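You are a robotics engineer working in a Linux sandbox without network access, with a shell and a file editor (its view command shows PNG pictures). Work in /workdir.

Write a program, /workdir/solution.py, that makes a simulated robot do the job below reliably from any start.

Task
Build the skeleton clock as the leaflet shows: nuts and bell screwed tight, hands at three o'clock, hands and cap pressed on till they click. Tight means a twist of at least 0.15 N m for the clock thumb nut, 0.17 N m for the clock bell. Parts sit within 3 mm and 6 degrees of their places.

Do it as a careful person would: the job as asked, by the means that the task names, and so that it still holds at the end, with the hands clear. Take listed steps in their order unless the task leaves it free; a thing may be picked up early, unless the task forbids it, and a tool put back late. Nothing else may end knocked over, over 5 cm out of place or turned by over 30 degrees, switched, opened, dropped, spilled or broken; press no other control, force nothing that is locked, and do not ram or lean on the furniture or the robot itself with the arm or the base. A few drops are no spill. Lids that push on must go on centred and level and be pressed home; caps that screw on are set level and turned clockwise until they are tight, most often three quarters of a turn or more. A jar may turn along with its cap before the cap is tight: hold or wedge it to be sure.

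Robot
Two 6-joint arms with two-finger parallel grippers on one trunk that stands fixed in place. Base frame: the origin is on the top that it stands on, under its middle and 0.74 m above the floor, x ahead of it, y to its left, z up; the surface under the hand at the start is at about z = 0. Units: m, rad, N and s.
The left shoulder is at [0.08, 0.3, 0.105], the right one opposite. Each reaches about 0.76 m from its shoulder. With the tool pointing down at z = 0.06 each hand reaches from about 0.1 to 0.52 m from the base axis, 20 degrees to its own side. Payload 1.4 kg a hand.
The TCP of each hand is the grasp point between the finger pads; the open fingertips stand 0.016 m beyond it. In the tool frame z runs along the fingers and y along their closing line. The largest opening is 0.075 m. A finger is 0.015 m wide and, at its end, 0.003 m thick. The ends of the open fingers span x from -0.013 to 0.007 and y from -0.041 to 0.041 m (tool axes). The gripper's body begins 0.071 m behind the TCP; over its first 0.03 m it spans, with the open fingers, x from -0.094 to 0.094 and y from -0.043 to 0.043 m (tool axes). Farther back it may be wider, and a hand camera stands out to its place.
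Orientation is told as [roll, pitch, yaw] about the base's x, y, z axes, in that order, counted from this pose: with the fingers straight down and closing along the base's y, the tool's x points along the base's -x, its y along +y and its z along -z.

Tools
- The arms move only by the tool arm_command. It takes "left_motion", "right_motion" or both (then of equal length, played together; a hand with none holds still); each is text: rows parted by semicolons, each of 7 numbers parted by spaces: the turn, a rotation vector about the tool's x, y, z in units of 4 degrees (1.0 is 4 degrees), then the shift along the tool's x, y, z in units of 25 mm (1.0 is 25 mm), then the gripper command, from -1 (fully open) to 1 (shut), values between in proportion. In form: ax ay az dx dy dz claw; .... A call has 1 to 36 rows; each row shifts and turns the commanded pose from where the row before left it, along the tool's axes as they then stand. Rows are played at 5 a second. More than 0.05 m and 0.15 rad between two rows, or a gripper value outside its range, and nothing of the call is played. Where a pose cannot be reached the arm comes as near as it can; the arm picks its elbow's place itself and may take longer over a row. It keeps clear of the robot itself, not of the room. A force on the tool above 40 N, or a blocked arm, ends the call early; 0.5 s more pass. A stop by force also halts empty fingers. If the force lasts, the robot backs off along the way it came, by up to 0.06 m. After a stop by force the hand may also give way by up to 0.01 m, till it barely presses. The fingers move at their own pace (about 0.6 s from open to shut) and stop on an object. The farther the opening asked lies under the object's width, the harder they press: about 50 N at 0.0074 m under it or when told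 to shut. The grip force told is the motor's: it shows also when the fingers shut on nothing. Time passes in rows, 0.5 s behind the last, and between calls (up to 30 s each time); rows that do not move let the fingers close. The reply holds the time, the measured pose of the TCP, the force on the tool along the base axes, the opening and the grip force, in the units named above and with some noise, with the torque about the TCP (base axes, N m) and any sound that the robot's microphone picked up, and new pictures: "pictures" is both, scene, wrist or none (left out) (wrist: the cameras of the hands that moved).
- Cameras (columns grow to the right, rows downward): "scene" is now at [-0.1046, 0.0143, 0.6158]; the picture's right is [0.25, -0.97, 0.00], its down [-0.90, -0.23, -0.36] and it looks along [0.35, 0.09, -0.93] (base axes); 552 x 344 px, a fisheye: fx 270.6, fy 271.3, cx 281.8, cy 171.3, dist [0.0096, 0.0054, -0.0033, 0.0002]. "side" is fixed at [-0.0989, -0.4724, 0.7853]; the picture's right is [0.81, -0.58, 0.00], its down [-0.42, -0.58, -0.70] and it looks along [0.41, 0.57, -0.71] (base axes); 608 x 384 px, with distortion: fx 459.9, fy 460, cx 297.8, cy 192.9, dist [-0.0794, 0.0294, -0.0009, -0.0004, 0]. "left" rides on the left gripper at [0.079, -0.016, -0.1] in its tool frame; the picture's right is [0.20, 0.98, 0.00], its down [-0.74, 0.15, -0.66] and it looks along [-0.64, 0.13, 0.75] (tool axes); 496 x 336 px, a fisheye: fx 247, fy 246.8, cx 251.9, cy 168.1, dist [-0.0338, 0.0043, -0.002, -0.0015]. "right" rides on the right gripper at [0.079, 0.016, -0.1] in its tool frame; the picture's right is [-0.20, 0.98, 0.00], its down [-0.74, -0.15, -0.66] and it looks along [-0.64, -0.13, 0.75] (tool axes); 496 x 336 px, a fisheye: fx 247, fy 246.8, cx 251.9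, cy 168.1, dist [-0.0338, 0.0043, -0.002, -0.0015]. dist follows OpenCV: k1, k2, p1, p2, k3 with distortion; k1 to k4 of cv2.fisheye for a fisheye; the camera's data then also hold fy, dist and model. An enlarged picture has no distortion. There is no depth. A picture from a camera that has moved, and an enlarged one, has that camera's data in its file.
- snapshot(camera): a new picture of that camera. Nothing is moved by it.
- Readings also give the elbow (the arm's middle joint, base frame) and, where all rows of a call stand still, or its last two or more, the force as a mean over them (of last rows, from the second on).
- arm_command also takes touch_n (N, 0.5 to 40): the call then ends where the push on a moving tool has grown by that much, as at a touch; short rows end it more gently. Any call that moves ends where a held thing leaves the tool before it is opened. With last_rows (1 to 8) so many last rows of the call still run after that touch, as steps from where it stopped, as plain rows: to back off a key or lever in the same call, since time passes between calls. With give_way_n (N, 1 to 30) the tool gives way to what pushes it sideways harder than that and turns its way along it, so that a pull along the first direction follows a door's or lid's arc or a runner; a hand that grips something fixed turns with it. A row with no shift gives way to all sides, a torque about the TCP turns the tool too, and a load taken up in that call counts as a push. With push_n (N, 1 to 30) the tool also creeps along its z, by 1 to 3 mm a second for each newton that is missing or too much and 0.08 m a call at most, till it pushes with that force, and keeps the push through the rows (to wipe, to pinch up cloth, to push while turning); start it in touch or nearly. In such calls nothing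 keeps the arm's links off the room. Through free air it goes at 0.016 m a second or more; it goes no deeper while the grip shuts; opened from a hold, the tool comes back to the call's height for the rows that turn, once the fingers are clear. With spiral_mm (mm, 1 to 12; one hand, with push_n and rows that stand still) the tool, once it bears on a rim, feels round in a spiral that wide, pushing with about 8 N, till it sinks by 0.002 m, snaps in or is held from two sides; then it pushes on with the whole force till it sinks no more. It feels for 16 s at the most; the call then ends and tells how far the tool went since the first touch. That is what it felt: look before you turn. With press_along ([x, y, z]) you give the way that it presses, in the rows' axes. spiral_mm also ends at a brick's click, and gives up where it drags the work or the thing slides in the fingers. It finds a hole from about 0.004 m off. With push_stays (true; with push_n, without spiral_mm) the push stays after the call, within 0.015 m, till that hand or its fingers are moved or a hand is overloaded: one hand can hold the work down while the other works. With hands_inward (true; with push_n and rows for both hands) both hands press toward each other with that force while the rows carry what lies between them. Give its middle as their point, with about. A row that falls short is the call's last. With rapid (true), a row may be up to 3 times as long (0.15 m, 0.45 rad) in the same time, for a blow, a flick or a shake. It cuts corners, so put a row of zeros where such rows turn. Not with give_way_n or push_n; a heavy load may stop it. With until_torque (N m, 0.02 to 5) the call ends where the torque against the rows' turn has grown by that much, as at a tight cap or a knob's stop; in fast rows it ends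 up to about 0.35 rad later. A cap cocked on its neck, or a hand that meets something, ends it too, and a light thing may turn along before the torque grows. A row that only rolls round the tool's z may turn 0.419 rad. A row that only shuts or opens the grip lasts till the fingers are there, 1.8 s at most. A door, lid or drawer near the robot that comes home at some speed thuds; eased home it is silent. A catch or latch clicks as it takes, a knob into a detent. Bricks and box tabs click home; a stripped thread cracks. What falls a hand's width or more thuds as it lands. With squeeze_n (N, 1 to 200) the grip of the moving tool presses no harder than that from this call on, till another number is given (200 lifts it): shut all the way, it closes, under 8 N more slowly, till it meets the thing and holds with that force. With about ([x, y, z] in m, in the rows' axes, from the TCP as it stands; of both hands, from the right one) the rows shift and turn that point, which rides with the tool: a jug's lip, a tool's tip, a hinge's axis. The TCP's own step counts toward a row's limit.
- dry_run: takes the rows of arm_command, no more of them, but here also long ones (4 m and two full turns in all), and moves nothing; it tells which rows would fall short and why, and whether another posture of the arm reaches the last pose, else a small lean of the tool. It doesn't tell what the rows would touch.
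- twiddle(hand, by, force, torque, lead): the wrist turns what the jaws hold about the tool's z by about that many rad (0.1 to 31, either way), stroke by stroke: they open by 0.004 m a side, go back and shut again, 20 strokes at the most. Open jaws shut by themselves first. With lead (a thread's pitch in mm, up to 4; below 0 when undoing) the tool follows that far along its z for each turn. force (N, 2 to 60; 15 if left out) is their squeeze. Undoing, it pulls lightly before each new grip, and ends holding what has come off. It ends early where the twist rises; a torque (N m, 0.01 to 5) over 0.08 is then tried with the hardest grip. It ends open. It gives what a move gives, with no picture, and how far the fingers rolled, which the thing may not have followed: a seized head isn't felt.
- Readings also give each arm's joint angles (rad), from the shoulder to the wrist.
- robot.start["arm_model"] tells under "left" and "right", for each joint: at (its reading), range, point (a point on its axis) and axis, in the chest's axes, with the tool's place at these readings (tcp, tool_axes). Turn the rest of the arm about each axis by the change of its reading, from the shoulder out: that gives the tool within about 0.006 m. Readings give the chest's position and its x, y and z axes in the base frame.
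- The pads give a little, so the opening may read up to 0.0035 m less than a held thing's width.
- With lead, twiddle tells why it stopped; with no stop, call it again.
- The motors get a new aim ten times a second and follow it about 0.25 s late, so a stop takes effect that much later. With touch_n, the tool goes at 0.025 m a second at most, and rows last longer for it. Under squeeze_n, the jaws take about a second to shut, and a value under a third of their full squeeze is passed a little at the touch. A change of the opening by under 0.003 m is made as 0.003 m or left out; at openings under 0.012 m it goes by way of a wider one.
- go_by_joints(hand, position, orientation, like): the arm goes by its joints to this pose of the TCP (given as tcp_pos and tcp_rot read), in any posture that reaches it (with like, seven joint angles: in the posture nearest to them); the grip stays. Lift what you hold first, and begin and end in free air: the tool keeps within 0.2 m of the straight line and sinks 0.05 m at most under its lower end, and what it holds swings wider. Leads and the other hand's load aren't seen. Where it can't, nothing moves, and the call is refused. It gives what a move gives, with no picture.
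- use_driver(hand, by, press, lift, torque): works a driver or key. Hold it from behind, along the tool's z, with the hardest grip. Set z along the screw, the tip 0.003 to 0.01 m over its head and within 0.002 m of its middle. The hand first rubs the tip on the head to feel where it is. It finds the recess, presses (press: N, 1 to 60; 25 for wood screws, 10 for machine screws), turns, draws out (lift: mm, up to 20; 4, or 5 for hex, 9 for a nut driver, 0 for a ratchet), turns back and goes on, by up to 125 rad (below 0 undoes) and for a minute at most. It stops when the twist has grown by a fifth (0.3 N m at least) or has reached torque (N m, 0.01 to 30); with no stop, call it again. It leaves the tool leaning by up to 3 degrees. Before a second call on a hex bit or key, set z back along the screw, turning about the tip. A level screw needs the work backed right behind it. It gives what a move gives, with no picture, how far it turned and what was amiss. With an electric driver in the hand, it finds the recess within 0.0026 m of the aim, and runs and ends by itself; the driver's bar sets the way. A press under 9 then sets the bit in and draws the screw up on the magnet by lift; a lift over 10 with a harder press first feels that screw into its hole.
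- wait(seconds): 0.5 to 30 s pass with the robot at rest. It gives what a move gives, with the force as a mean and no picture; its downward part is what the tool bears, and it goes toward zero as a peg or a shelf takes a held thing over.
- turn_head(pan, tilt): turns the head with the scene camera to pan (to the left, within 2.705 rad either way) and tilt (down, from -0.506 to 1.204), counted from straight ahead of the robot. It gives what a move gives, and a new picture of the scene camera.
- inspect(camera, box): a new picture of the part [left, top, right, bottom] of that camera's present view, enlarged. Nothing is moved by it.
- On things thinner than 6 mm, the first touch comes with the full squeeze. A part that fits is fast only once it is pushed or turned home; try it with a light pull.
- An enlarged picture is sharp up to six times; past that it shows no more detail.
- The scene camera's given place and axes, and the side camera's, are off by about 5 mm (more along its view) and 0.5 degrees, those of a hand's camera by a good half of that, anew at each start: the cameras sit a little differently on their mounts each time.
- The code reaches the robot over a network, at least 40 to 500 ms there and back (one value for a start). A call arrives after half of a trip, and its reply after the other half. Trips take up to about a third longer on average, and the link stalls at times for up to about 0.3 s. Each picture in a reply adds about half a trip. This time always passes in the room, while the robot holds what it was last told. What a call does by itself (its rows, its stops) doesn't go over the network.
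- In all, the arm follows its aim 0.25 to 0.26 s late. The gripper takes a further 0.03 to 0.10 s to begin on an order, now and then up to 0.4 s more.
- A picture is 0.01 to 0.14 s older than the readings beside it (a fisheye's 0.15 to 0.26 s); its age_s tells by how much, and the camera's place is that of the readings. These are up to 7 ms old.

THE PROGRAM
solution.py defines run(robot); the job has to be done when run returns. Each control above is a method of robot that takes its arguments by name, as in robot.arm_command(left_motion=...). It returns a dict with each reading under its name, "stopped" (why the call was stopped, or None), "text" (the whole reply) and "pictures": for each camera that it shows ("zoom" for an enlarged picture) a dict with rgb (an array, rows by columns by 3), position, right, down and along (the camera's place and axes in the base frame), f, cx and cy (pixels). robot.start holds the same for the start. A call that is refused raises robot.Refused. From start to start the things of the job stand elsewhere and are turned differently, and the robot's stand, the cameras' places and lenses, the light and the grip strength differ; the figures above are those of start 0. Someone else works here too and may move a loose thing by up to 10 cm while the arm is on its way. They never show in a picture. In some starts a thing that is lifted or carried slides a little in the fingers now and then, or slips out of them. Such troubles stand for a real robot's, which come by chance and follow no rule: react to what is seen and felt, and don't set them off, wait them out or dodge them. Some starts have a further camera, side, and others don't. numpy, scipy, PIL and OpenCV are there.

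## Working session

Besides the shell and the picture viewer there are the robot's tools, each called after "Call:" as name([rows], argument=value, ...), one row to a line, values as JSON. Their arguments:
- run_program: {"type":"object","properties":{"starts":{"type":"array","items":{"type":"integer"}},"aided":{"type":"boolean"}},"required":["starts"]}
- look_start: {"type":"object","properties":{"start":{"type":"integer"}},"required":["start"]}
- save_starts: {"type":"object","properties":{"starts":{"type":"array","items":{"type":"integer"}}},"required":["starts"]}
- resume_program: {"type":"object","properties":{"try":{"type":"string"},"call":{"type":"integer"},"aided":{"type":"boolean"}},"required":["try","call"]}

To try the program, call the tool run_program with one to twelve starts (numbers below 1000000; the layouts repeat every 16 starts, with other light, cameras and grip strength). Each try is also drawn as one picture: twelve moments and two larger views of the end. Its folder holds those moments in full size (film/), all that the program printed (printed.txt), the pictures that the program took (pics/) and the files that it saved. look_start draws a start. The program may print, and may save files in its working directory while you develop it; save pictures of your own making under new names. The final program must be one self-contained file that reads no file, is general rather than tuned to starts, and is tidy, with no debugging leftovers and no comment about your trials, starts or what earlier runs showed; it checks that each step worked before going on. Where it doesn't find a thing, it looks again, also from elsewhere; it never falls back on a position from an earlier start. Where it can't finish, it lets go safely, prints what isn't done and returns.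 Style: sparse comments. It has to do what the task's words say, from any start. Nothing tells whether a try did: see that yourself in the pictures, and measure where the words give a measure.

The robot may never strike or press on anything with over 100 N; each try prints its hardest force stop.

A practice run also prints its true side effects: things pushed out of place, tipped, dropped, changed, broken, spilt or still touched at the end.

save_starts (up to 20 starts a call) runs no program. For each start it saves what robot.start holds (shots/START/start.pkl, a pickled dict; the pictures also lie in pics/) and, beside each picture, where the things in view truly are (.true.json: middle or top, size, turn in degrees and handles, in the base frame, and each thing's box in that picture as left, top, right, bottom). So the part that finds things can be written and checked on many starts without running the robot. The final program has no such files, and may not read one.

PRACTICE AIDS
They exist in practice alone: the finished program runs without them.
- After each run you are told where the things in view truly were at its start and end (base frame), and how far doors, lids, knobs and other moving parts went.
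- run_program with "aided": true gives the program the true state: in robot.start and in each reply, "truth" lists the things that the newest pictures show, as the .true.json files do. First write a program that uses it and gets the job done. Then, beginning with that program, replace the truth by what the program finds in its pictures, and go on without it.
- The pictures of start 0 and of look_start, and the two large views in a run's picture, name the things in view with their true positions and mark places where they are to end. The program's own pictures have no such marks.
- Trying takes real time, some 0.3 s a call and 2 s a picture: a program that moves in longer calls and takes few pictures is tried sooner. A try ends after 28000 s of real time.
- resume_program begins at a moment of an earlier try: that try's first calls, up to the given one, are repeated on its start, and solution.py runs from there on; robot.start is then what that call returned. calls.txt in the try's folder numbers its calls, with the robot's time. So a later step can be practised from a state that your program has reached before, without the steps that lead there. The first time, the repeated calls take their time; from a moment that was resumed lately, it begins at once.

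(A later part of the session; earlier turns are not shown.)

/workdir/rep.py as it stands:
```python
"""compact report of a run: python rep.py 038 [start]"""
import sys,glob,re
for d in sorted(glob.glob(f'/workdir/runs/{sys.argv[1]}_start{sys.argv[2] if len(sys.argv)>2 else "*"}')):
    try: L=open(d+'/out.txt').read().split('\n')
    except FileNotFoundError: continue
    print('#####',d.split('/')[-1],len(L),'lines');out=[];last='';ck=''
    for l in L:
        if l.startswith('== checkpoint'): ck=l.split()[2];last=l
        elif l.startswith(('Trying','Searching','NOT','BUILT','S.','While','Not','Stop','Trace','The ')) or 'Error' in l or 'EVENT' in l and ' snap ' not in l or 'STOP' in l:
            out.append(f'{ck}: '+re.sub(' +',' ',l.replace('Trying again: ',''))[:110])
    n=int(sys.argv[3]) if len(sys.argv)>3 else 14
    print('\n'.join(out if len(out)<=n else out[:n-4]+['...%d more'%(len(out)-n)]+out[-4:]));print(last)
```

```bash
cd /workdir; python rep.py 039; for s in 33 36 38 43; do grep -E '^anc|^bar' runs/039_start$s/out.txt | cut -c1-520; grep TRUE runs/039_start$s/out.txt | awk '{$1="";print}' | cut -c1-50 | tr '\n' ';'; echo; done
```

```text
##### 039_start33 66 lines
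00: the pillar is not where it was
00: the pillar is not where it was
00: something is in the way by the bell
== checkpoint dropped 311 t=428 cpu=78
##### 039_start36 67 lines
00:  EVENT 199 thud [ 31. -128. 112.]
00:  EVENT 276 thud [ 296. -216. 113.]
== checkpoint dropped 307 t=385 cpu=65
##### 039_start38 90 lines
00:  EVENT 288 thud [536. 503. 128.]
== checkpoint dropped 356 t=497 cpu=69
##### 039_start43 80 lines
00:  EVENT 191 thud [258. 319. 152.]
00:  EVENT 210 thud [380. 418. 148.]
00: the hour hand is not where it was
== checkpoint dropped 326 t=454 cpu=108
anc0.66(278,418) bar0.77(390,451) bel0.69(579,414) bra0.76(473,349) cap0.88(131,-158) cop0.72(499,553) dia0.89(428,-199) esc0.79(53,441) fro0.88(397,-10) hou0.88(232,-169) min0.89(221,-91) pil0.84(417,526) pil0.82(129,593) pil0.75(362,349) pil0.58(461,422) thu0.77(239,-42) thu0.74(160,107) thu0.72(152,-37) thu0.70(148,6)
 179 brass wheel [420 302 17] tilt 180 yaw -137.0;
anc0.60(495,401) bar0.80(467,549) bel0.70(503,287) bra0.80(74,131) cap0.87(312,-274) cop0.62(246,428) dia0.93(413,-232) esc0.71(246,345) fro0.93(397,-53) hou0.89(295,-219) min0.88(275,-73) pil0.79(227,283) pil0.77(195,538) pil0.87(125,413) pil0.68(379,419) thu0.93(42,-128) thu0.92(218,-127) thu0.91(194,-75) thu0.89(257,10)
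 161 pring barrel [472 554 8] tilt 0 yaw -134.0; 180 escape wheel [232 337 25] tilt 66 yaw 172.0;
bar0.82(369,535) bel0.74(542,506) bra0.85(469,406) cap0.87(203,-182) cap0.60(299,256) cop0.85(456,318) dia0.91(405,-251) esc0.79(259,519) fro0.91(374,-47) hou0.83(176,-114) min0.90(285,-179) pil0.81(351,311) pil0.80(147,203) pil0.78(275,251) pil0.77(39,464) thu0.87(52,-69) thu0.82(110,33) thu0.82(159,56) thu0.81(183,-10)
 178 brass wheel [473 389 17] tilt 37 yaw 87.0; 195 copper wheel [459 319 19] tilt 0 yaw -136.0; 212 escape wheel [198 487 21] tilt 180 yaw -94.0; 228 clock pillar [355 313 32] tilt 1 yaw 131.0; 245 ck thumb nut [ 94 -93 7] tilt 180 yaw 41.0; 267 ck thumb nut [131 36 12] tilt 90 yaw 110.0; 303 l clock face [ 450 -244 14] tilt 14 yaw -90.0; 318 rt hour hand [160 -94 5] tilt 180 yaw -164.0;
anc0.60(459,254) bar0.71(308,492) bel0.76(483,486) bra0.76(394,335) cap0.92(183,-146) cop0.68(266,322) dia0.91(400,-252) esc0.79(118,407) fro0.85(376,-44) hou0.89(238,-210) min0.90(312,-160) pil0.77(379,418) pil0.74(156,196) pil0.72(62,460) pil0.57(572,468) thu0.80(145,-95) thu0.79(202,-100) thu0.73(98,34) thu0.72(109,88)
 158 pring barrel [321 491 18] tilt 0 yaw -26.0; 172 brass wheel [394 327 27] tilt 38 yaw -141.0; 191 copper wheel [262 330 27] tilt 50 yaw 69.0; 210 clock pillar [424 443 14] tilt 105 yaw -70.0; 225 ck thumb nut [162 -92 7] tilt 0 yaw -98.0; 242 ck thumb nut [186 -57 7] tilt 180 yaw -2.0; 277 l clock face [ 411 -242 16] tilt 9 yaw -74.0; 280 rt hour hand [ 274 -295 5] tilt 0 yaw 46.0;
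```

```bash
cd /workdir && wc -l src/*.py && ls
```

```text
   97 src/a_geometry.py
  104 src/b_shapes.py
  172 src/c_parts.py
  179 src/d_vision.py
   77 src/d_vision2.py
  283 src/e_arm.py
  225 src/f_bench.py
  262 src/g_hands.py
  251 src/h_build.py
 1650 total
__pycache__
b1.py
b2.py
ba1.pkl
ba1.py
ba2.pkl
ba2.py
ba3.pkl
ba3.py
ba4.py
bases.pkl
c1.py
c2.py
c3.py
c4.py
dbg.py
dev.py
ed.py
exp.py
f1.pkl
f1.py
f10.py
f11.py
f12.py
f2.py
f3.py
f4.py
f5.py
f6.pkl
f6.py
f7.py
f8.py
f9.py
fits.py
g2.py
g3.py
g4.py
g5.py
g6.py
g_parts.py
g_plate.py
geo1.py
h1.py
h2.py
harness.py
kin.py
lab.py
m2.py
mont.py
mos.py
off.py
p1.py
pics
r1.py
rep.py
runs
shots
sol_main.py
sol_x2.py
solution.py
src
start0
t1.py
t2.py
t3.py
t4.py
t5.py
t6.py
t7.py
truth.py
v
vis0.py
xrun.py
```

```bash
cd /workdir && cat src/a_geometry.py src/b_shapes.py src/c_parts.py
```

```text
"""Builds the skeleton clock. Lengths are in mm, angles in rad, poses are 4 x 4 matrices."""
from itertools import islice, product

import cv2
import numpy as np
from scipy.ndimage import median_filter
from scipy.optimize import least_squares
from scipy.spatial import cKDTree
from scipy.spatial.distance import cdist

inv, norm, deg = np.linalg.inv, np.linalg.norm, np.radians
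UP = np.array([0., 0., 1.])
DOWN = np.diag([-1., 1., -1., 1.])


class Trouble(Exception):
    """A try at a step did not work."""


class Lost(Exception):
    """A step cannot be done."""


# ---------------------------------------------------------------- geometry

def pose(place=(0, 0, 0), turn=(0, 0, 0)):
    M = np.eye(4)
    M[:3, :3] = cv2.Rodrigues(np.array(turn, float))[0]
    M[:3, 3] = place
    return M


def at(x, y, z=0., yaw=0.):
    return pose((x, y, z), (0, 0, yaw))


def raised(M, by):
    return at(0, 0, by) @ M


def axes_pose(place, x, y, z):
    u, _, v = np.linalg.svd(np.array([x, y, z], float).T)
    M = pose(place)
    M[:3, :3] = u @ v
    return M


def turn_of(M):
    return cv2.Rodrigues(np.ascontiguousarray(M[:3, :3]))[0].ravel()


def twist(M):
    return np.r_[M[:3, 3], turn_of(M)]


def carry(M, points):
    return np.asarray(points) @ M[:3, :3].T + M[:3, 3]


def wrap(angle):
    return (angle + np.pi) % (2 * np.pi) - np.pi


def circle(count):
    return np.linspace(0, 2 * np.pi, count, endpoint=False)


def yaw_of(M):
    return np.arctan2(M[1, 0], M[0, 0])


def tilt_of(M):
    return np.arccos(np.clip(M[2, 2], -1, 1))


def apart(A, B):
    return norm(A[:2, 3] - B[:2, 3])


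def level(M, z=None):
    return at(M[0, 3], M[1, 3], M[2, 3] if z is None else z, yaw_of(M))


def spun(M, axis, angle):
    """M, turned about the upright line through the point axis."""
    return at(*axis, angle) @ at(*-axis) @ M


def heading_of(tool):
    return np.arctan2(-tool[0, 1], tool[1, 1])


def tool_at(tip, yaw, lean=0.):
    """The TCP's pose with the fingertips at tip; a lean points them away from the camera's side."""
    return at(*tip, yaw) @ pose(turn=(0, -lean, 0)) @ DOWN @ at(0, 0, -TIP)


# ---------------------------------------------------------------- shapes

class Shape:
    """A thing's edges (point, tangent, is it a printed line), its turned walls and its solid bulk."""

    def __init__(self, step=1.):
        self.step = step
        self.edges = np.zeros((0, 7))
        self.walls = np.zeros((0, 6))
        self.rods = np.zeros((0, 5))
        self.blocks = np.zeros((0, 6))

    def spread(self, length, least):
        n = max(least, int(length / self.step))
        return (np.arange(n) + .5) / n

    def ring(self, r, z, x=0., y=0., printed=False):
        a = 2 * np.pi * self.spread(2 * np.pi * min(r, 3.5 * r ** .5), 20)
        c, s, one = np.cos(a), np.sin(a), np.ones_like(a)
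        self.edges = np.vstack([self.edges, np.c_[x + r * c, y + r * s, z * one, -s, c, 0 * one, printed * one]])
        return self

    def path(self, corners, z=None):
        corners = np.array([c if z is None else (*c, z) for c in corners], float)
        for a, b in zip(corners, corners[1:]):
            t = self.spread(norm(b - a), 2)[:, None]
            rows = np.c_[a + t * (b - a), np.tile((b - a) / norm(b - a), (len(t), 1)), 0 * t]
            self.edges = np.vstack([self.edges, rows])
        return self

    def rectangle(self, x0, x1, y0, y1, z):
        return self.path([(x0, y0), (x1, y0), (x1, y1), (x0, y1), (x0, y0)], z)

    def wall(self, profile, x=0., y=0.):
        for (r0, z0), (r1, z1) in zip(profile, profile[1:]):
            t = self.spread(np.hypot(r1 - r0, z1 - z0), 2)
            one = np.ones_like(t)
            rows = np.c_[x * one, y * one, r0 + t * (r1 - r0), z0 + t * (z1 - z0), (z1 - z0) * one, (r0 - r1) * one]
            self.walls = np.vstack([self.walls, rows])
        return self

    def rod(self, r, z0, z1, x=0., y=0.):
        self.rods = np.vstack([self.rods, [x, y, r, z0, z1]])
        return self

    def tube(self, r, z0, z1, x=0., y=0.):
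        return self.rod(r, z0, z1, x, y).wall([(r, z0 + .7), (r, z1 - .7)], x, y)

    def block(self, x0, x1, y0, y1, z0, z1):
        self.blocks = np.vstack([self.blocks, [x0, y0, z0, x1, y1, z1]])
        return self

    def add(self, other, M, edges=False):
        """Takes in the bulk, and if asked the edges, of an upright shape at M."""
        for x, y, r, z0, z1 in other.rods:
            x, y, z = carry(M, (x, y, z0))
            self.rod(r, z, z + z1 - z0, x, y)
        self.blocks = np.vstack([self.blocks, other.blocks + np.tile(M[:3, 3], 2)])
        if edges:
            e = other.edges
            self.edges = np.vstack([self.edges, np.c_[carry(M, e[:, :3]), e[:, 3:6] @ M[:3, :3].T, e[:, 6]]])
        return self

    def skin(self):
        """Points spread over the bulk's top and rim."""
        points = []
        for x, y, r, z0, z1 in self.rods:
            for ring in np.arange(r, 0, -5):
                a = np.linspace(0, 2 * np.pi, int(1.5 * ring) + 5)[1:]
                for z in np.linspace(z0, z1, int((z1 - z0) / 10) + 2) if ring == r else (z1,):
                    points.append(np.c_[x + ring * np.cos(a), y + ring * np.sin(a), z + 0 * a])
        for x0, y0, _, x1, y1, z in self.blocks:
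            x, y = np.meshgrid(np.linspace(x0, x1, int((x1 - x0) / 7) + 2), np.linspace(y0, y1, int((y1 - y0) / 7) + 2))
            points.append(np.c_[x.ravel(), y.ravel(), np.full(x.size, z)])
        return np.vstack(points)

    def hides(self, points, eye):
        """Which points have some of this shape between them and the eye."""
        ray = (eye - points)[:, None] + 1e-9
        points = points[:, None]
        x, y, r, z0, z1 = self.rods.T
        a, b = (z0 + .15 - points[..., 2]) / ray[..., 2], (z1 - .15 - points[..., 2]) / ray[..., 2]
        t0, t1 = np.maximum(np.minimum(a, b), 0), np.minimum(np.maximum(a, b), 1)
        qx, qy = points[..., 0] - x, points[..., 1] - y
        t = np.clip(-(qx * ray[..., 0] + qy * ray[..., 1]) / (ray[..., :2] ** 2).sum(2), t0, np.maximum(t0, t1))
        hidden = ((t1 > t0) & (np.hypot(qx + t * ray[..., 0], qy + t * ray[..., 1]) < r - .1)).any(1)
        a, b = (self.blocks[:, :3] + .1 - points) / ray, (self.blocks[:, 3:] - .1 - points) / ray
        t0, t1 = np.maximum(np.minimum(a, b).max(2), 0), np.minimum(np.maximum(a, b).min(2), 1)
        return hidden | (t1 > t0).any(1)

    def outline(self, eye):
        """The edges and wall contours that are seen from eye."""
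        x, y, r, z, out, up = self.walls.T
        cosine = (r - up * (eye[2] - z) / out) / (np.hypot(eye[0] - x, eye[1] - y) + 1e-9)
        rows = [self.edges]
        for side in (1, -1):
            a = np.arctan2(eye[1] - y, eye[0] - x) + side * np.arccos(np.clip(cosine, -1, 1))
            points = np.c_[x + r * np.cos(a), y + r * np.sin(a), z]
            along = np.cross(np.c_[out * np.cos(a), out * np.sin(a), up], eye - points)
            rows.append(np.c_[points, along / norm(along, axis=1)[:, None], 0 * z][abs(cosine) < 1])
        rows = np.vstack(rows)
        return rows[~self.hides(rows[:, :3], eye)]


TIP = 16.
STUDS = [(85, -55), (85, 55), (-65, -55), (-65, 55)]
PINS = {'barrel': (-42.6, 0, 18), 'brass wheel': (0, 0, 88), 'copper wheel': (27.4, -27.3, 36),
        'escape wheel': (48.6, 0, 41), 'anchor': (79, 0, 41)}
DECK = 25.


def base_shape():
    s = Shape(2.).rectangle(-78, 98, -66, 66, 0).block(-78, 98, -66, 66, -4, 0).block(-88, 165, -81, 81, -DECK, -4)
    for (x, y, top), mark in zip(PINS.values(), (33.8, 29.85, 25.8, 19.3, 0)):
        s.ring(8, 0, x, y).tube(2.5, 0, top - 3, x, y).rod(1.6, 0, top, x, y)
        if mark:
            s.ring(mark, 0, x, y, printed=True)
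    for x, y in STUDS:
        s.tube(2.8, 0, 45, x, y).rod(2.8, 45, 57, x, y)
    return s.tube(5.9, 2, 33, 130).rod(5.9, -4, 44, 130)


def plate_shape():
    s = Shape(2.).rectangle(-78, 98, -66, 66, 3).rectangle(-64, -12, -44, 44, 3).rectangle(12, 72, -44, 44, 3)
    for x, y, r in [(x, y, 3.75) for x, y in STUDS] + [(0, 0, 3.15), (0, 30, 2.8), (0, -30, 2.8)]:
        s.ring(r, 3, x, y)
    for bar in ((-78, 98, 44, 66), (-78, 98, -66, -44), (-78, -64, -44, 44), (-12, 12, -44, 44), (72, 98, -44, 44)):
        s.block(*bar, 0, 3)
    return s


def barrel_shape():
    s = Shape().ring(2.9, 16).ring(8, 16).ring(25, 15.35).ring(26, 14.2)
    return s.tube(26, 2.6, 14.2).rod(25, 14, 15.35).rod(33, 0, 2.6)


def wheel_shape(height, face, rim, teeth, bush=0):
    s = Shape(.8).ring(2.95, height).ring(7.82, height).ring(rim, face).ring(7.82, face)
    s.tube(7.82, face, height).rod(teeth, face - 2.6, face - .1).rod(9, 0, face - 1)
    return s.ring(bush, height) if bush else s


def anchor_shape():
    s = Shape(.8).ring(2.95, 42).ring(7, 42).ring(2.95, 0).ring(7, 0).tube(7, 0, 42)
    for k in (1, -1):
        s.path([(x, k * y) for x, y in ((3, 6.6), (-6.1, 25), (-13.9, 25), (-18.8, 19.6), (-8.3, 21), (-3.2, 6.3))], 30.4)
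        for x, y in ((-1.5, 9), (-3.2, 13.5), (-5, 18), (-7, 22.5), (-11, 23), (-15, 21.5)):
            s.rod(2.5, 27.5, 30.3, x, k * y)
    return s


def pillar_shape():
    s = Shape(.8).ring(3.45, 44).ring(9, 44).ring(9, 40).ring(3.45, 0).ring(9, 0).ring(9, 4)
    return s.tube(7, 6, 38).tube(9, 0, 4).tube(9, 40, 44).rod(7, 0, 44)


def nut_shape():
    return Shape(.7).ring(3.4, 14).ring(11.04, 14).ring(7.5, 0).rod(7.5, 0, 4).tube(12, 4, 13).rod(11, 4, 14)


def hand_shape(length, width):
    s = Shape(.7).ring(2.83, 10).ring(8, 10).ring(8, 0).tube(8, 0, 10)
    s.path([(7.8, 1.9), (.715 * length, width), (length, 0), (.715 * length, -width), (7.8, -1.9)], 1)
    for x in np.arange(9, length, 3):
        s.rod(1.2, 0, .9, x)
    return s


def bell_shape():
    s = Shape(.8).ring(26.2, 0).wall([(26.2, 0), (25.7, 7), (21.3, 13.6)]).ring(21.1, 14.1).rod(25.4, 0, 7).rod(20.9, 0, 14)
    s.ring(8.05, 19.1).tube(8.05, 19.1, 29).ring(8.5, 32.2).rod(8.2, 29, 32.3).rod(5, 32, 35)
    return s.wall([(8.5, 32.2), (1, 40.2)]).ring(1, 40.2).rod(.9, 32, 40)


def dial_shape(hours=12):
    s = Shape().ring(3.15, 17).ring(10.45, 17).ring(10.45, 8.1).tube(10.45, 8.1, 17).ring(48, 8.1)
    s.rod(48, 6, 8.1).rod(2.5, 0, 6, 0, 30).rod(2.5, 0, 6, 0, -30)
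    for way, side in product(circle(hours), (.55, -.55)):
        s.path(carry(at(0, 0, 8.1, way), [(40.2, side, 0), (43.8, side, 0)]))
    return s.ring(44.44, 8.1, printed=True) if hours else s


def cap_shape():
    a = np.linspace(0, 1.4, 30)
    return Shape(.5).ring(7, 0).tube(7, 0, 10).wall(list(zip(7 * np.cos(a), 10 + 6.8 * np.sin(a)))).rod(3, 0, 16.1)


def leaflet_shape():
    return Shape(6.).path([(0, -214, 1), (0, 214, 1), (149, 214, 266), (149, -214, 266), (0, -214, 1)])


def fingers_shape(gap):
    s = Shape(.6)
    for k in (1, -1):
        for line in ([(6.2, 3.26, 13.3), (6.2, 7.16, -8.9)], [(6.2, 7.66, -11.9), (6.2, 11.06, -20.4)],
                     [(6.1, .2, 14.65), (6.1, .9, 14.65)], [(6.2, 1.2, 15.3), (6.2, 2.2, 15.3)],
                     [(5.1, 0, 14.65), (-1.3, 0, 14.65)]):
            s.path([(x, k * (gap / 2 + y), z) for x, y, z in line])
    return s


class Part:
    """A kind of part. It is gripped across width, with the fingertips at grip over its foot.
    Its colour shows on the ring (radius, height). It is looked for turns ways round, or by a rough shape."""

    def __init__(self, name, shape, width, grip, colour, ring, count=1, turns=1, rough=None):
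        self.name, self.shape, self.width, self.grip = name, shape, width, grip
        self.colour, self.patch, self.count, self.turns = colour, Shape(3.).ring(*ring).edges[:, :3], count, turns
        self.skin, self.rough, self.keyed = shape.skin(), rough or shape, turns > 1 or rough is not None
        self.height, self.radius = self.skin[:, 2].max(), norm(self.skin[:, :2], axis=1).max()

    def doubt(self, shift, lift, tilt):
        return shift, shift, lift, tilt, tilt, .15 if self.keyed else 1e-4

    def grasp(self, yaw, lean):
        """The TCP's pose in the part's axes."""
        height = self.grip + 4 * np.cos(lean) + 6.5 * abs(np.sin(lean))
        return tool_at((0, 0, height), yaw, lean) @ at(0, 0, 4)

    def stances(self, tipped=False):
        """Its poses on the bench: the usual ones, or those tipped or lying."""
        stances = []
        for tilt in (.2, .42, .66, .95, 1.25, np.pi / 2) if tipped else (0, .14) if self is DIAL else (0,):
            for way, yaw in product(circle(int(18 * np.sin(tilt) + 4) if tilt else 1), circle(self.turns)):
                M = at(0, 0, 0, way) @ pose(turn=(tilt, 0, 0)) @ at(0, 0, -self.height / 2, yaw)
                stances.append(raised(M, 3 - carry(M, self.skin)[:, 2].min()))
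        return stances


BARREL = Part('barrel', barrel_shape(), 52, 5, 'brass', (16, 15.2))
BRASS = Part('brass wheel', wheel_shape(34, 20.5, 25, 30, 6.57), 15.6, 23.5, 'brass', (26.5, 20.5))
COPPER = Part('copper wheel', wheel_shape(38, 25.5, 21, 26, 6.57), 15.6, 28, 'copper', (22.5, 25.5))
ESCAPE = Part('escape wheel', wheel_shape(42, 30.5, 14.5, 19.5), 15.6, 33, 'steel', (15.6, 30.5))
ANCHOR = Part('anchor', anchor_shape(), 14, 33, 'blue', (4, 28), turns=12)
PILLAR = Part('pillar', pillar_shape(), 18, 34, 'brass', (3, 24), count=4)
PLATE = Part('front plate', plate_shape(), 24, -4, 'brass', (8, 3), turns=24)
NUT = Part('thumb nut', nut_shape(), 24, 4, 'brass', (7, 10), count=4)
BELL = Part('bell', bell_shape(), 16.5, 22, 'steel', (15, 14))
DIAL = Part('dial', dial_shape(), 21, 10, 'steel', (20, 8), rough=dial_shape(0))
HOUR = Part('hour hand', hand_shape(30, 5.25), 16, 2.5, 'black', (5, 7), turns=16)
MINUTE = Part('minute hand', hand_shape(44, 3.2), 16, 2.5, 'black', (5, 7), turns=24)
CAP = Part('cap', cap_shape(), 14, 2, 'brass', (4, 8))
LOOSE = [BARREL, BRASS, COPPER, ESCAPE, ANCHOR, PILLAR, NUT, BELL, DIAL, HOUR, MINUTE, CAP]


class Gripper:
    """The gripper's bulk in tool axes, at one opening."""
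    LEVELS = [-62, -49, -37, -25, -7, 7, 16]
    BACK = [-94, -92, -58, -42, -24, -13, -6]
    THICK = [36, 34, 22, 14, 7.5, 4.5, 3]

    def __init__(self, gap):
        self.half = gap / 2
        wide = max(50, self.half + 36)
        self.boxes = np.array([(-96, -wide, -90, 9, wide, -62), (-96, -36, -270, -10, 36, -90), (-10, -30, -135, 100, 30, -84)])

    def finger_distance(self, points):
        x, y, z = np.moveaxis(points, -1, 0)
        y = abs(y) - self.half
        dx = np.maximum(.75 * (np.interp(z, self.LEVELS, self.BACK) - x), x - 7)
        dy = np.maximum(-y, .9 * (y - np.interp(z, self.LEVELS, self.THICK)))
        return np.maximum(np.maximum(dx, dy), np.maximum(z - TIP, -62 - z))

    def distance(self, points):
        outside = np.maximum(self.boxes[:, :3] - points[:, None], points[:, None] - self.boxes[:, 3:]).max(2)
        return np.minimum(self.finger_distance(points), outside.min(1))

    def lowest(self, tool):
        """The height of the body's lowest corner."""
        return tool[2, 3] + np.minimum(self.boxes[:, :3] * tool[2, :3], self.boxes[:, 3:] * tool[2, :3]).sum(1).min()

    def hides(self, points, eye):
        shares = np.linspace(.01, .85, 50)[:, None] ** 1.3
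        return (self.finger_distance(points[:, None] + shares * (eye - points)[:, None]) < .6).any(1)
```

```bash
cd /workdir && cat src/d_vision.py src/d_vision2.py
```

```text
# ---------------------------------------------------------------- vision

def colour_name(colours):
    """Names colours that are given relative to the bench's grey."""
    r, g, b = np.moveaxis(colours, -1, 0)
    light = r + g + b
    warm = (r - b > .14 * light) & (light > 1.)
    return np.select([b - r > .2 * light + .03, warm & (g - b > .38 * (r - b)), warm, light < 1.6, light < 5.5],
                     ['blue', 'brass', 'copper', 'black', 'steel'], 'glare')


class Picture:
    """An enlarged (pinhole) picture, the camera's pose and the things that may block its view."""

    def __init__(self, shot, camera, screens=()):
        self.image = cv2.GaussianBlur(shot['rgb'].astype(np.float32), (0, 0), .8)
        self.f, self.middle = shot['f'], np.array([shot['cx'], shot['cy']])
        self.size = np.array(self.image.shape[1::-1])
        self.camera, self.screens = camera, list(screens)
        self.maps, self.grey = {}, np.median(self.image[::8, ::8], (0, 1))

    def pixels(self, points):
        return self.middle + self.f * points[..., :2] / np.maximum(points[..., 2:], 1)

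    def edges_of(self, shape, M, screens=(), clip=True):
        """Points on the shape's visible edges, their pixels, the edges' normals there and their kinds."""
        eye = self.camera[:3, 3]
        rows = shape.outline(carry(inv(M), eye))
        view = inv(self.camera) @ M
        pixels = self.pixels(carry(view, rows[:, :3]))
        if clip:
            keep = self.visible(carry(M, rows[:, :3]), screens)
            rows, pixels = rows[keep], pixels[keep]
        along = self.pixels(carry(view, rows[:, :3] + .01 * rows[:, 3:6])) - pixels
        normals = along[:, ::-1] * (-1, 1) / (norm(along, axis=1)[:, None] + 1e-12)
        return rows[:, :3], pixels, normals, rows[:, 6] > 0

    def inside(self, points, margin=0):
        seen = carry(inv(self.camera), points)
        pixels = self.pixels(seen)
        return (seen[:, 2] > 30) & (pixels > margin).all(1) & (pixels < self.size - 1 - margin).all(1)

    def visible(self, points, screens=()):
        keep = self.inside(points, 4)
        for screen, place in self.screens + list(screens):
            back = inv(place)
            keep[keep] = ~screen.hides(carry(back, points[keep]), carry(back, self.camera[:3, 3]))
        return keep

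    def colours(self, points):
        pixels = self.pixels(carry(inv(self.camera), points)).astype(np.float32)
        return cv2.remap(self.image, pixels[None], None, cv2.INTER_LINEAR, borderMode=cv2.BORDER_REPLICATE)[0]

    def shows(self, colour, points, radius):
        """Which points have some of that colour within radius of them."""
        mask = np.isin(colour_name(self.image[::4, ::4] / self.grey), (colour, 'glare'))
        away = cv2.distanceTransform(np.uint8(~mask), cv2.DIST_L2, 3)
        seen = carry(inv(self.camera), points)
        x, y = (self.pixels(seen).clip(0, self.size - 1) // 4).astype(int).T
        return self.inside(points) & (away[y, x] < radius * self.f / seen[:, 2] / 4)

    def edge_maps(self, shrink):
        """For eight directions, how much a shrunk copy looks like an edge of that direction near each pixel."""
        if shrink not in self.maps:
            small = cv2.resize(self.image, None, fx=1 / shrink, fy=1 / shrink, interpolation=cv2.INTER_AREA)
            gx, gy = (cv2.Sobel(small, -1, *k) for k in ((1, 0), (0, 1)))
            a, b = (gx * gx - gy * gy).sum(2), 2 * (gx * gy).sum(2)
            size = np.hypot(a, b) + 1e-6
            strength = np.clip(np.sqrt(size) / (.55 * cv2.blur(small.mean(2), (5, 5)) + 22) - .15, 0, 1)
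            maps = [strength * np.maximum(a * np.cos(k) + b * np.sin(k), 0) ** 2 / size ** 2 for k in np.arange(8) * np.pi / 4]
            maps = np.array([cv2.GaussianBlur(m.astype(np.float32), (0, 0), .7) for m in maps])
            maps -= .7 * cv2.GaussianBlur(maps.mean(0), (0, 0), 2)
            self.maps[shrink] = np.pad(maps, ((0, 0), (1, 1), (1, 1)))
        return self.maps[shrink]

    def scan(self, shape, stance, spots, step):
        """How well the shape's edges match when it is shifted from stance to each spot; step is their spacing."""
        scores = np.zeros(len(spots))
        view = inv(self.camera)
        distance = norm(spots.mean(0) - self.camera[:3, 3])
        cells = np.floor((spots[:, :2] - spots[:, :2].min(0)) / (.25 * distance)) @ (1, 1000)
        for cell in np.unique(cells):
            group = spots[cells == cell]
            M = at(*group.mean(0)) @ stance
            points, _, normals, _ = self.edges_of(shape, M, clip=False)
            if len(points) < 12:
                continue
            every = len(points) // 70 + 1
            bins = np.round(np.arctan2(normals[::every, 1], normals[::every, 0]) * 8 / np.pi).astype(int) % 8
            scale = self.f / carry(view, M[:3, 3])[2]
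            shrink = 2 ** max(0., np.round(2 * np.log2(.55 * step * scale)) / 2)
            maps = self.edge_maps(shrink)
            seen = carry(view @ stance, points[::every]).astype(np.float32) + (group @ view[:3, :3].T).astype(np.float32)[:, None]
            x, y = ((seen[..., k] / seen[..., 2] * float(self.f / shrink) + float((self.middle[k] + .5) / shrink + 1))
                    .clip(0, maps.shape[2 - k] - 1).astype(np.int32) for k in (0, 1))
            scores[cells == cell] = maps[bins, y, x].mean(1) * min(1, len(points) / (.7 * len(shape.edges)))
        return scores

    def snap(self, pixels, normals, printed, reach):
        """How far along each normal the nearest clear edge lies, and how clear it is."""
        steps = np.arange(-np.ceil(reach) - 3, np.ceil(reach) + 3.1, .5)
        spots = pixels[:, None] + normals[:, None] * steps[:, None]
        aside = normals[:, None, ::-1] * (-1.5, 1.5)
        strip = sum(cv2.remap(self.image, (spots + k * aside).astype(np.float32), None, cv2.INTER_LINEAR,
                              borderMode=cv2.BORDER_REPLICATE) for k in (-1, 0, 1)) / 3
        step = norm(strip[:, 7:-5] - strip[:, 5:-7], axis=2)
        line = (strip[:, 2:-10] + strip[:, 10:-2] - 2 * strip[:, 6:-6]).mean(2)
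        strength = np.where(printed[:, None], line, step)
        clear = (strength / (.018 * strip[:, 6:-6].mean(2) + 1.6))[:, 1:-1]
        steps = steps[7:-7]
        peak = (strength[:, 1:-1] >= strength[:, :-2]) & (strength[:, 1:-1] > strength[:, 2:])
        merit = np.where(peak, np.sqrt(abs(clear)) * np.exp(-(steps / reach) ** 2), 0) * (clear > .5)
        n, i = np.arange(len(pixels)), merit.argmax(1)
        a, b, c = strength[n, i], strength[n, i + 1], strength[n, i + 2]
        offset = steps[i] + .25 * np.clip((a - c) / np.minimum(a - 2 * b + c, -1e-6), -1, 1)
        return offset, np.clip(clear[n, i] - .5, 0, 1) * (merit[n, i] > 0)


class Fit:
    """A shape's pose as fitted to the edges in pictures. doubt is that of the guess: mm and rad, in its axes."""

    def __init__(self, shape, guess, pictures, doubt, reach=2., screens=(), start=None):
        M = guess if start is None else start
        prior = np.diag(np.array(doubt, float) ** -2)
        self.score, self.count, self.certainty = 0., 0, prior
        for share in (1, 1, .7, .5, .35, .2, .1, 0):
            found = [self.match(picture, shape, M, reach * share, screens) for picture in pictures]
            found = [f for f in found if f]
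            if not found:
                break
            for _ in range(3):
                slopes, misses, clear, slack = map(np.concatenate, zip(*[self.misses(M, *f) for f in found]))
                weights = clear / (1 + (misses / slack) ** 2) ** 2 / slack ** 2 * min(1, 150 / len(clear))
                self.certainty = slopes.T * weights @ slopes
                change = np.linalg.solve(self.certainty + prior,
                                         slopes.T @ (weights * misses) - prior @ twist(inv(guess) @ M))
                M = M @ pose(change[:3], change[3:])
            self.score, self.count = np.mean(clear * np.exp(-(misses / slack) ** 2)), len(clear)
        self.pose = M

    @staticmethod
    def match(picture, shape, M, reach, screens):
        points, pixels, normals, printed = picture.edges_of(shape, M, screens)
        if len(points) < 12:
            return None
        scale = picture.f / np.median(carry(inv(picture.camera) @ M, points)[:, 2])
        slack = np.hypot(.9, scale * np.hypot(.1, .6 * reach))
        offsets, clear = picture.snap(pixels, normals, printed, max(2 * slack / 1.2, 2))
        return picture, points, normals, (pixels * normals).sum(1) + offsets, clear, np.full(len(clear), slack)

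    @staticmethod
    def misses(M, picture, points, normals, targets, clear, slack):
        view = inv(picture.camera) @ M
        seen = carry(view, points)
        pull = np.c_[normals, -(normals * seen[:, :2]).sum(1) / seen[:, 2]] * picture.f / seen[:, 2:] @ view[:3, :3]
        return np.c_[pull, np.cross(points, pull)], targets - (picture.pixels(seen) * normals).sum(1), clear, slack


def best_of(fits):
    return max(fits, key=lambda fit: fit.score)


def grid(middle, span, step):
    x, y = np.meshgrid(*[np.arange(-k, k + step / 2, step) for k in np.broadcast_to(span, 2)])
    return np.c_[x.ravel() + middle[0], y.ravel() + middle[1], np.zeros(x.size)]


def best_places(picture, shape, stances, spots, step, count, spacing=8.):
    """The best matching poses of the shape, some way apart, among all stances at all spots."""
    scores = np.array([picture.scan(shape, stance, spots, step) for stance in stances])
    turns, places = np.array(stances)[:, :3, :3], []
    for _ in range(count):
        k, i = np.unravel_index(scores.argmax(), scores.shape)
        if scores[k, i] > 0:
            places.append((scores[k, i], at(*spots[i]) @ stances[k]))
        scores[np.ix_(norm(turns - turns[k], axis=(1, 2)) < .35, norm(spots - spots[i], axis=1) < spacing)] = 0
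    return places


def twelve_ahead(picture, M):
    """The dial's pose, turned so that x points at the red numeral, or where that does not show, at the nearest hour."""
    hub = [(Shape().rod(12, 8.2, 18), M)]

    def tints(patch, ways):
        points = np.vstack([carry(M @ at(0, 0, 8.1, way), patch) for way in ways])
        return picture.colours(points).reshape(len(ways), -1, 3), picture.visible(points, hub).reshape(len(ways), -1)

    ways = circle(360)
    colours, seen = tints([(r, 0, 0) for r in (40.3, 41, 41.7)], ways)
    light = colours.mean((1, 2))
    dark = np.clip(1 - light / (median_filter(light, 15, mode='wrap') + 1), 0, 1) * seen.all(1)
    hours = np.angle(dark ** 2 @ np.exp(12j * ways)) / 12 + circle(12)
    colours, seen = tints(grid((32, 0), (4.5, 5.5), .5), hours)
    r, g, b = np.moveaxis(colours / (np.percentile(colours, 75, axis=1, keepdims=True) + 1), -1, 0)
    red = ((r - g - abs(g - b) > .08) & seen).mean(1)
    return M @ at(0, 0, 0, hours[red.argmax() if red.max() > 2 * np.sort(red)[-2] + .03 else 0])


class Thing:
    """A part where it was seen, how well it matched there and from where it was seen."""

    def __init__(self, part, place, score=1., length=1e3, eye=None):
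        self.part, self.place, self.score, self.weight = part, place, score, (score - .4) * length
        self.eye = self.middle + 200 * UP if eye is None else eye
        self.barred, self.cramped = [], 0

    @property
    def middle(self):
        return carry(self.place, UP * self.part.height / 2)

    def resembles(self, other):
        return self.part is other.part and norm(self.middle - other.middle) < 20 and tilt_of(inv(self.place) @ other.place) < .5

    def explains(self, other):
        """Whether the other is just a piece of this one."""
        if norm(self.middle - other.middle) > 160 or self.part is PLATE and other.part is ANCHOR:
            return False
        points = carry(self.place, np.vstack([self.part.skin, self.part.shape.edges[:, :3]])) - other.eye
        rays = [point - other.eye for point in (other.middle, carry(other.place, UP * other.part.height))]
        return any(norm(np.cross(points, ray), axis=1).min() < 5 * norm(ray) for ray in rays)


def sightings(picture, part, middle, span, stances, floor=0.):
    """What looks like the part, in one of the stances, within span of middle."""
    step = float(np.clip(span / 20, 1.5, 2.5))
    spots = grid(middle, span, step) + floor * UP
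    spots = spots[norm(spots[:, :2] - middle[:2], axis=1) <= span]
    spots = spots[picture.shows(part.colour, spots + UP * part.height / 2, part.height / 2 + 6)]
    found, most = [], 3 if len(stances) < 30 else 14
    for match, M in best_places(picture, part.rough, stances, spots, step, most, 14) if len(spots) else ():
        if match < .12:
            break
        tipped = tilt_of(M) > .01 or part is DIAL
        doubt = part.doubt(4, 6, .15 if tipped else .04)
        fit = Fit(part.rough, M, [picture], doubt, 2.5 if tipped else 2)
        if part is DIAL:
            fit = Fit(part.shape, twelve_ahead(picture, fit.pose), [picture], doubt, 1)
        points = part.shape.outline(carry(inv(fit.pose), picture.camera[:3, 3]))
        colour = colour_name(np.median(picture.colours(carry(fit.pose, part.patch)), 0) / picture.grey)
        low = carry(fit.pose, part.skin)[:, 2].min() - floor
        score = fit.score - .25 * (colour not in (part.colour, 'glare')) - .02 * max(-5 - low, low - 15, 0)
        score -= .2 * (tipped and part in (NUT, CAP))
        if fit.count > max(.6 * len(points), .4 * len(part.shape.edges)) and score > .45:
            found.append(Thing(part, fit.pose, score, fit.count * part.shape.step, picture.camera[:3, 3]))
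    return found


def sift(things):
    """The sightings that nothing better explains, best first."""
    kept = []
    for thing in sorted(things, key=lambda thing: -thing.weight):
        if not any(other.explains(thing) for other in kept):
            kept.append(thing)
    return kept
```

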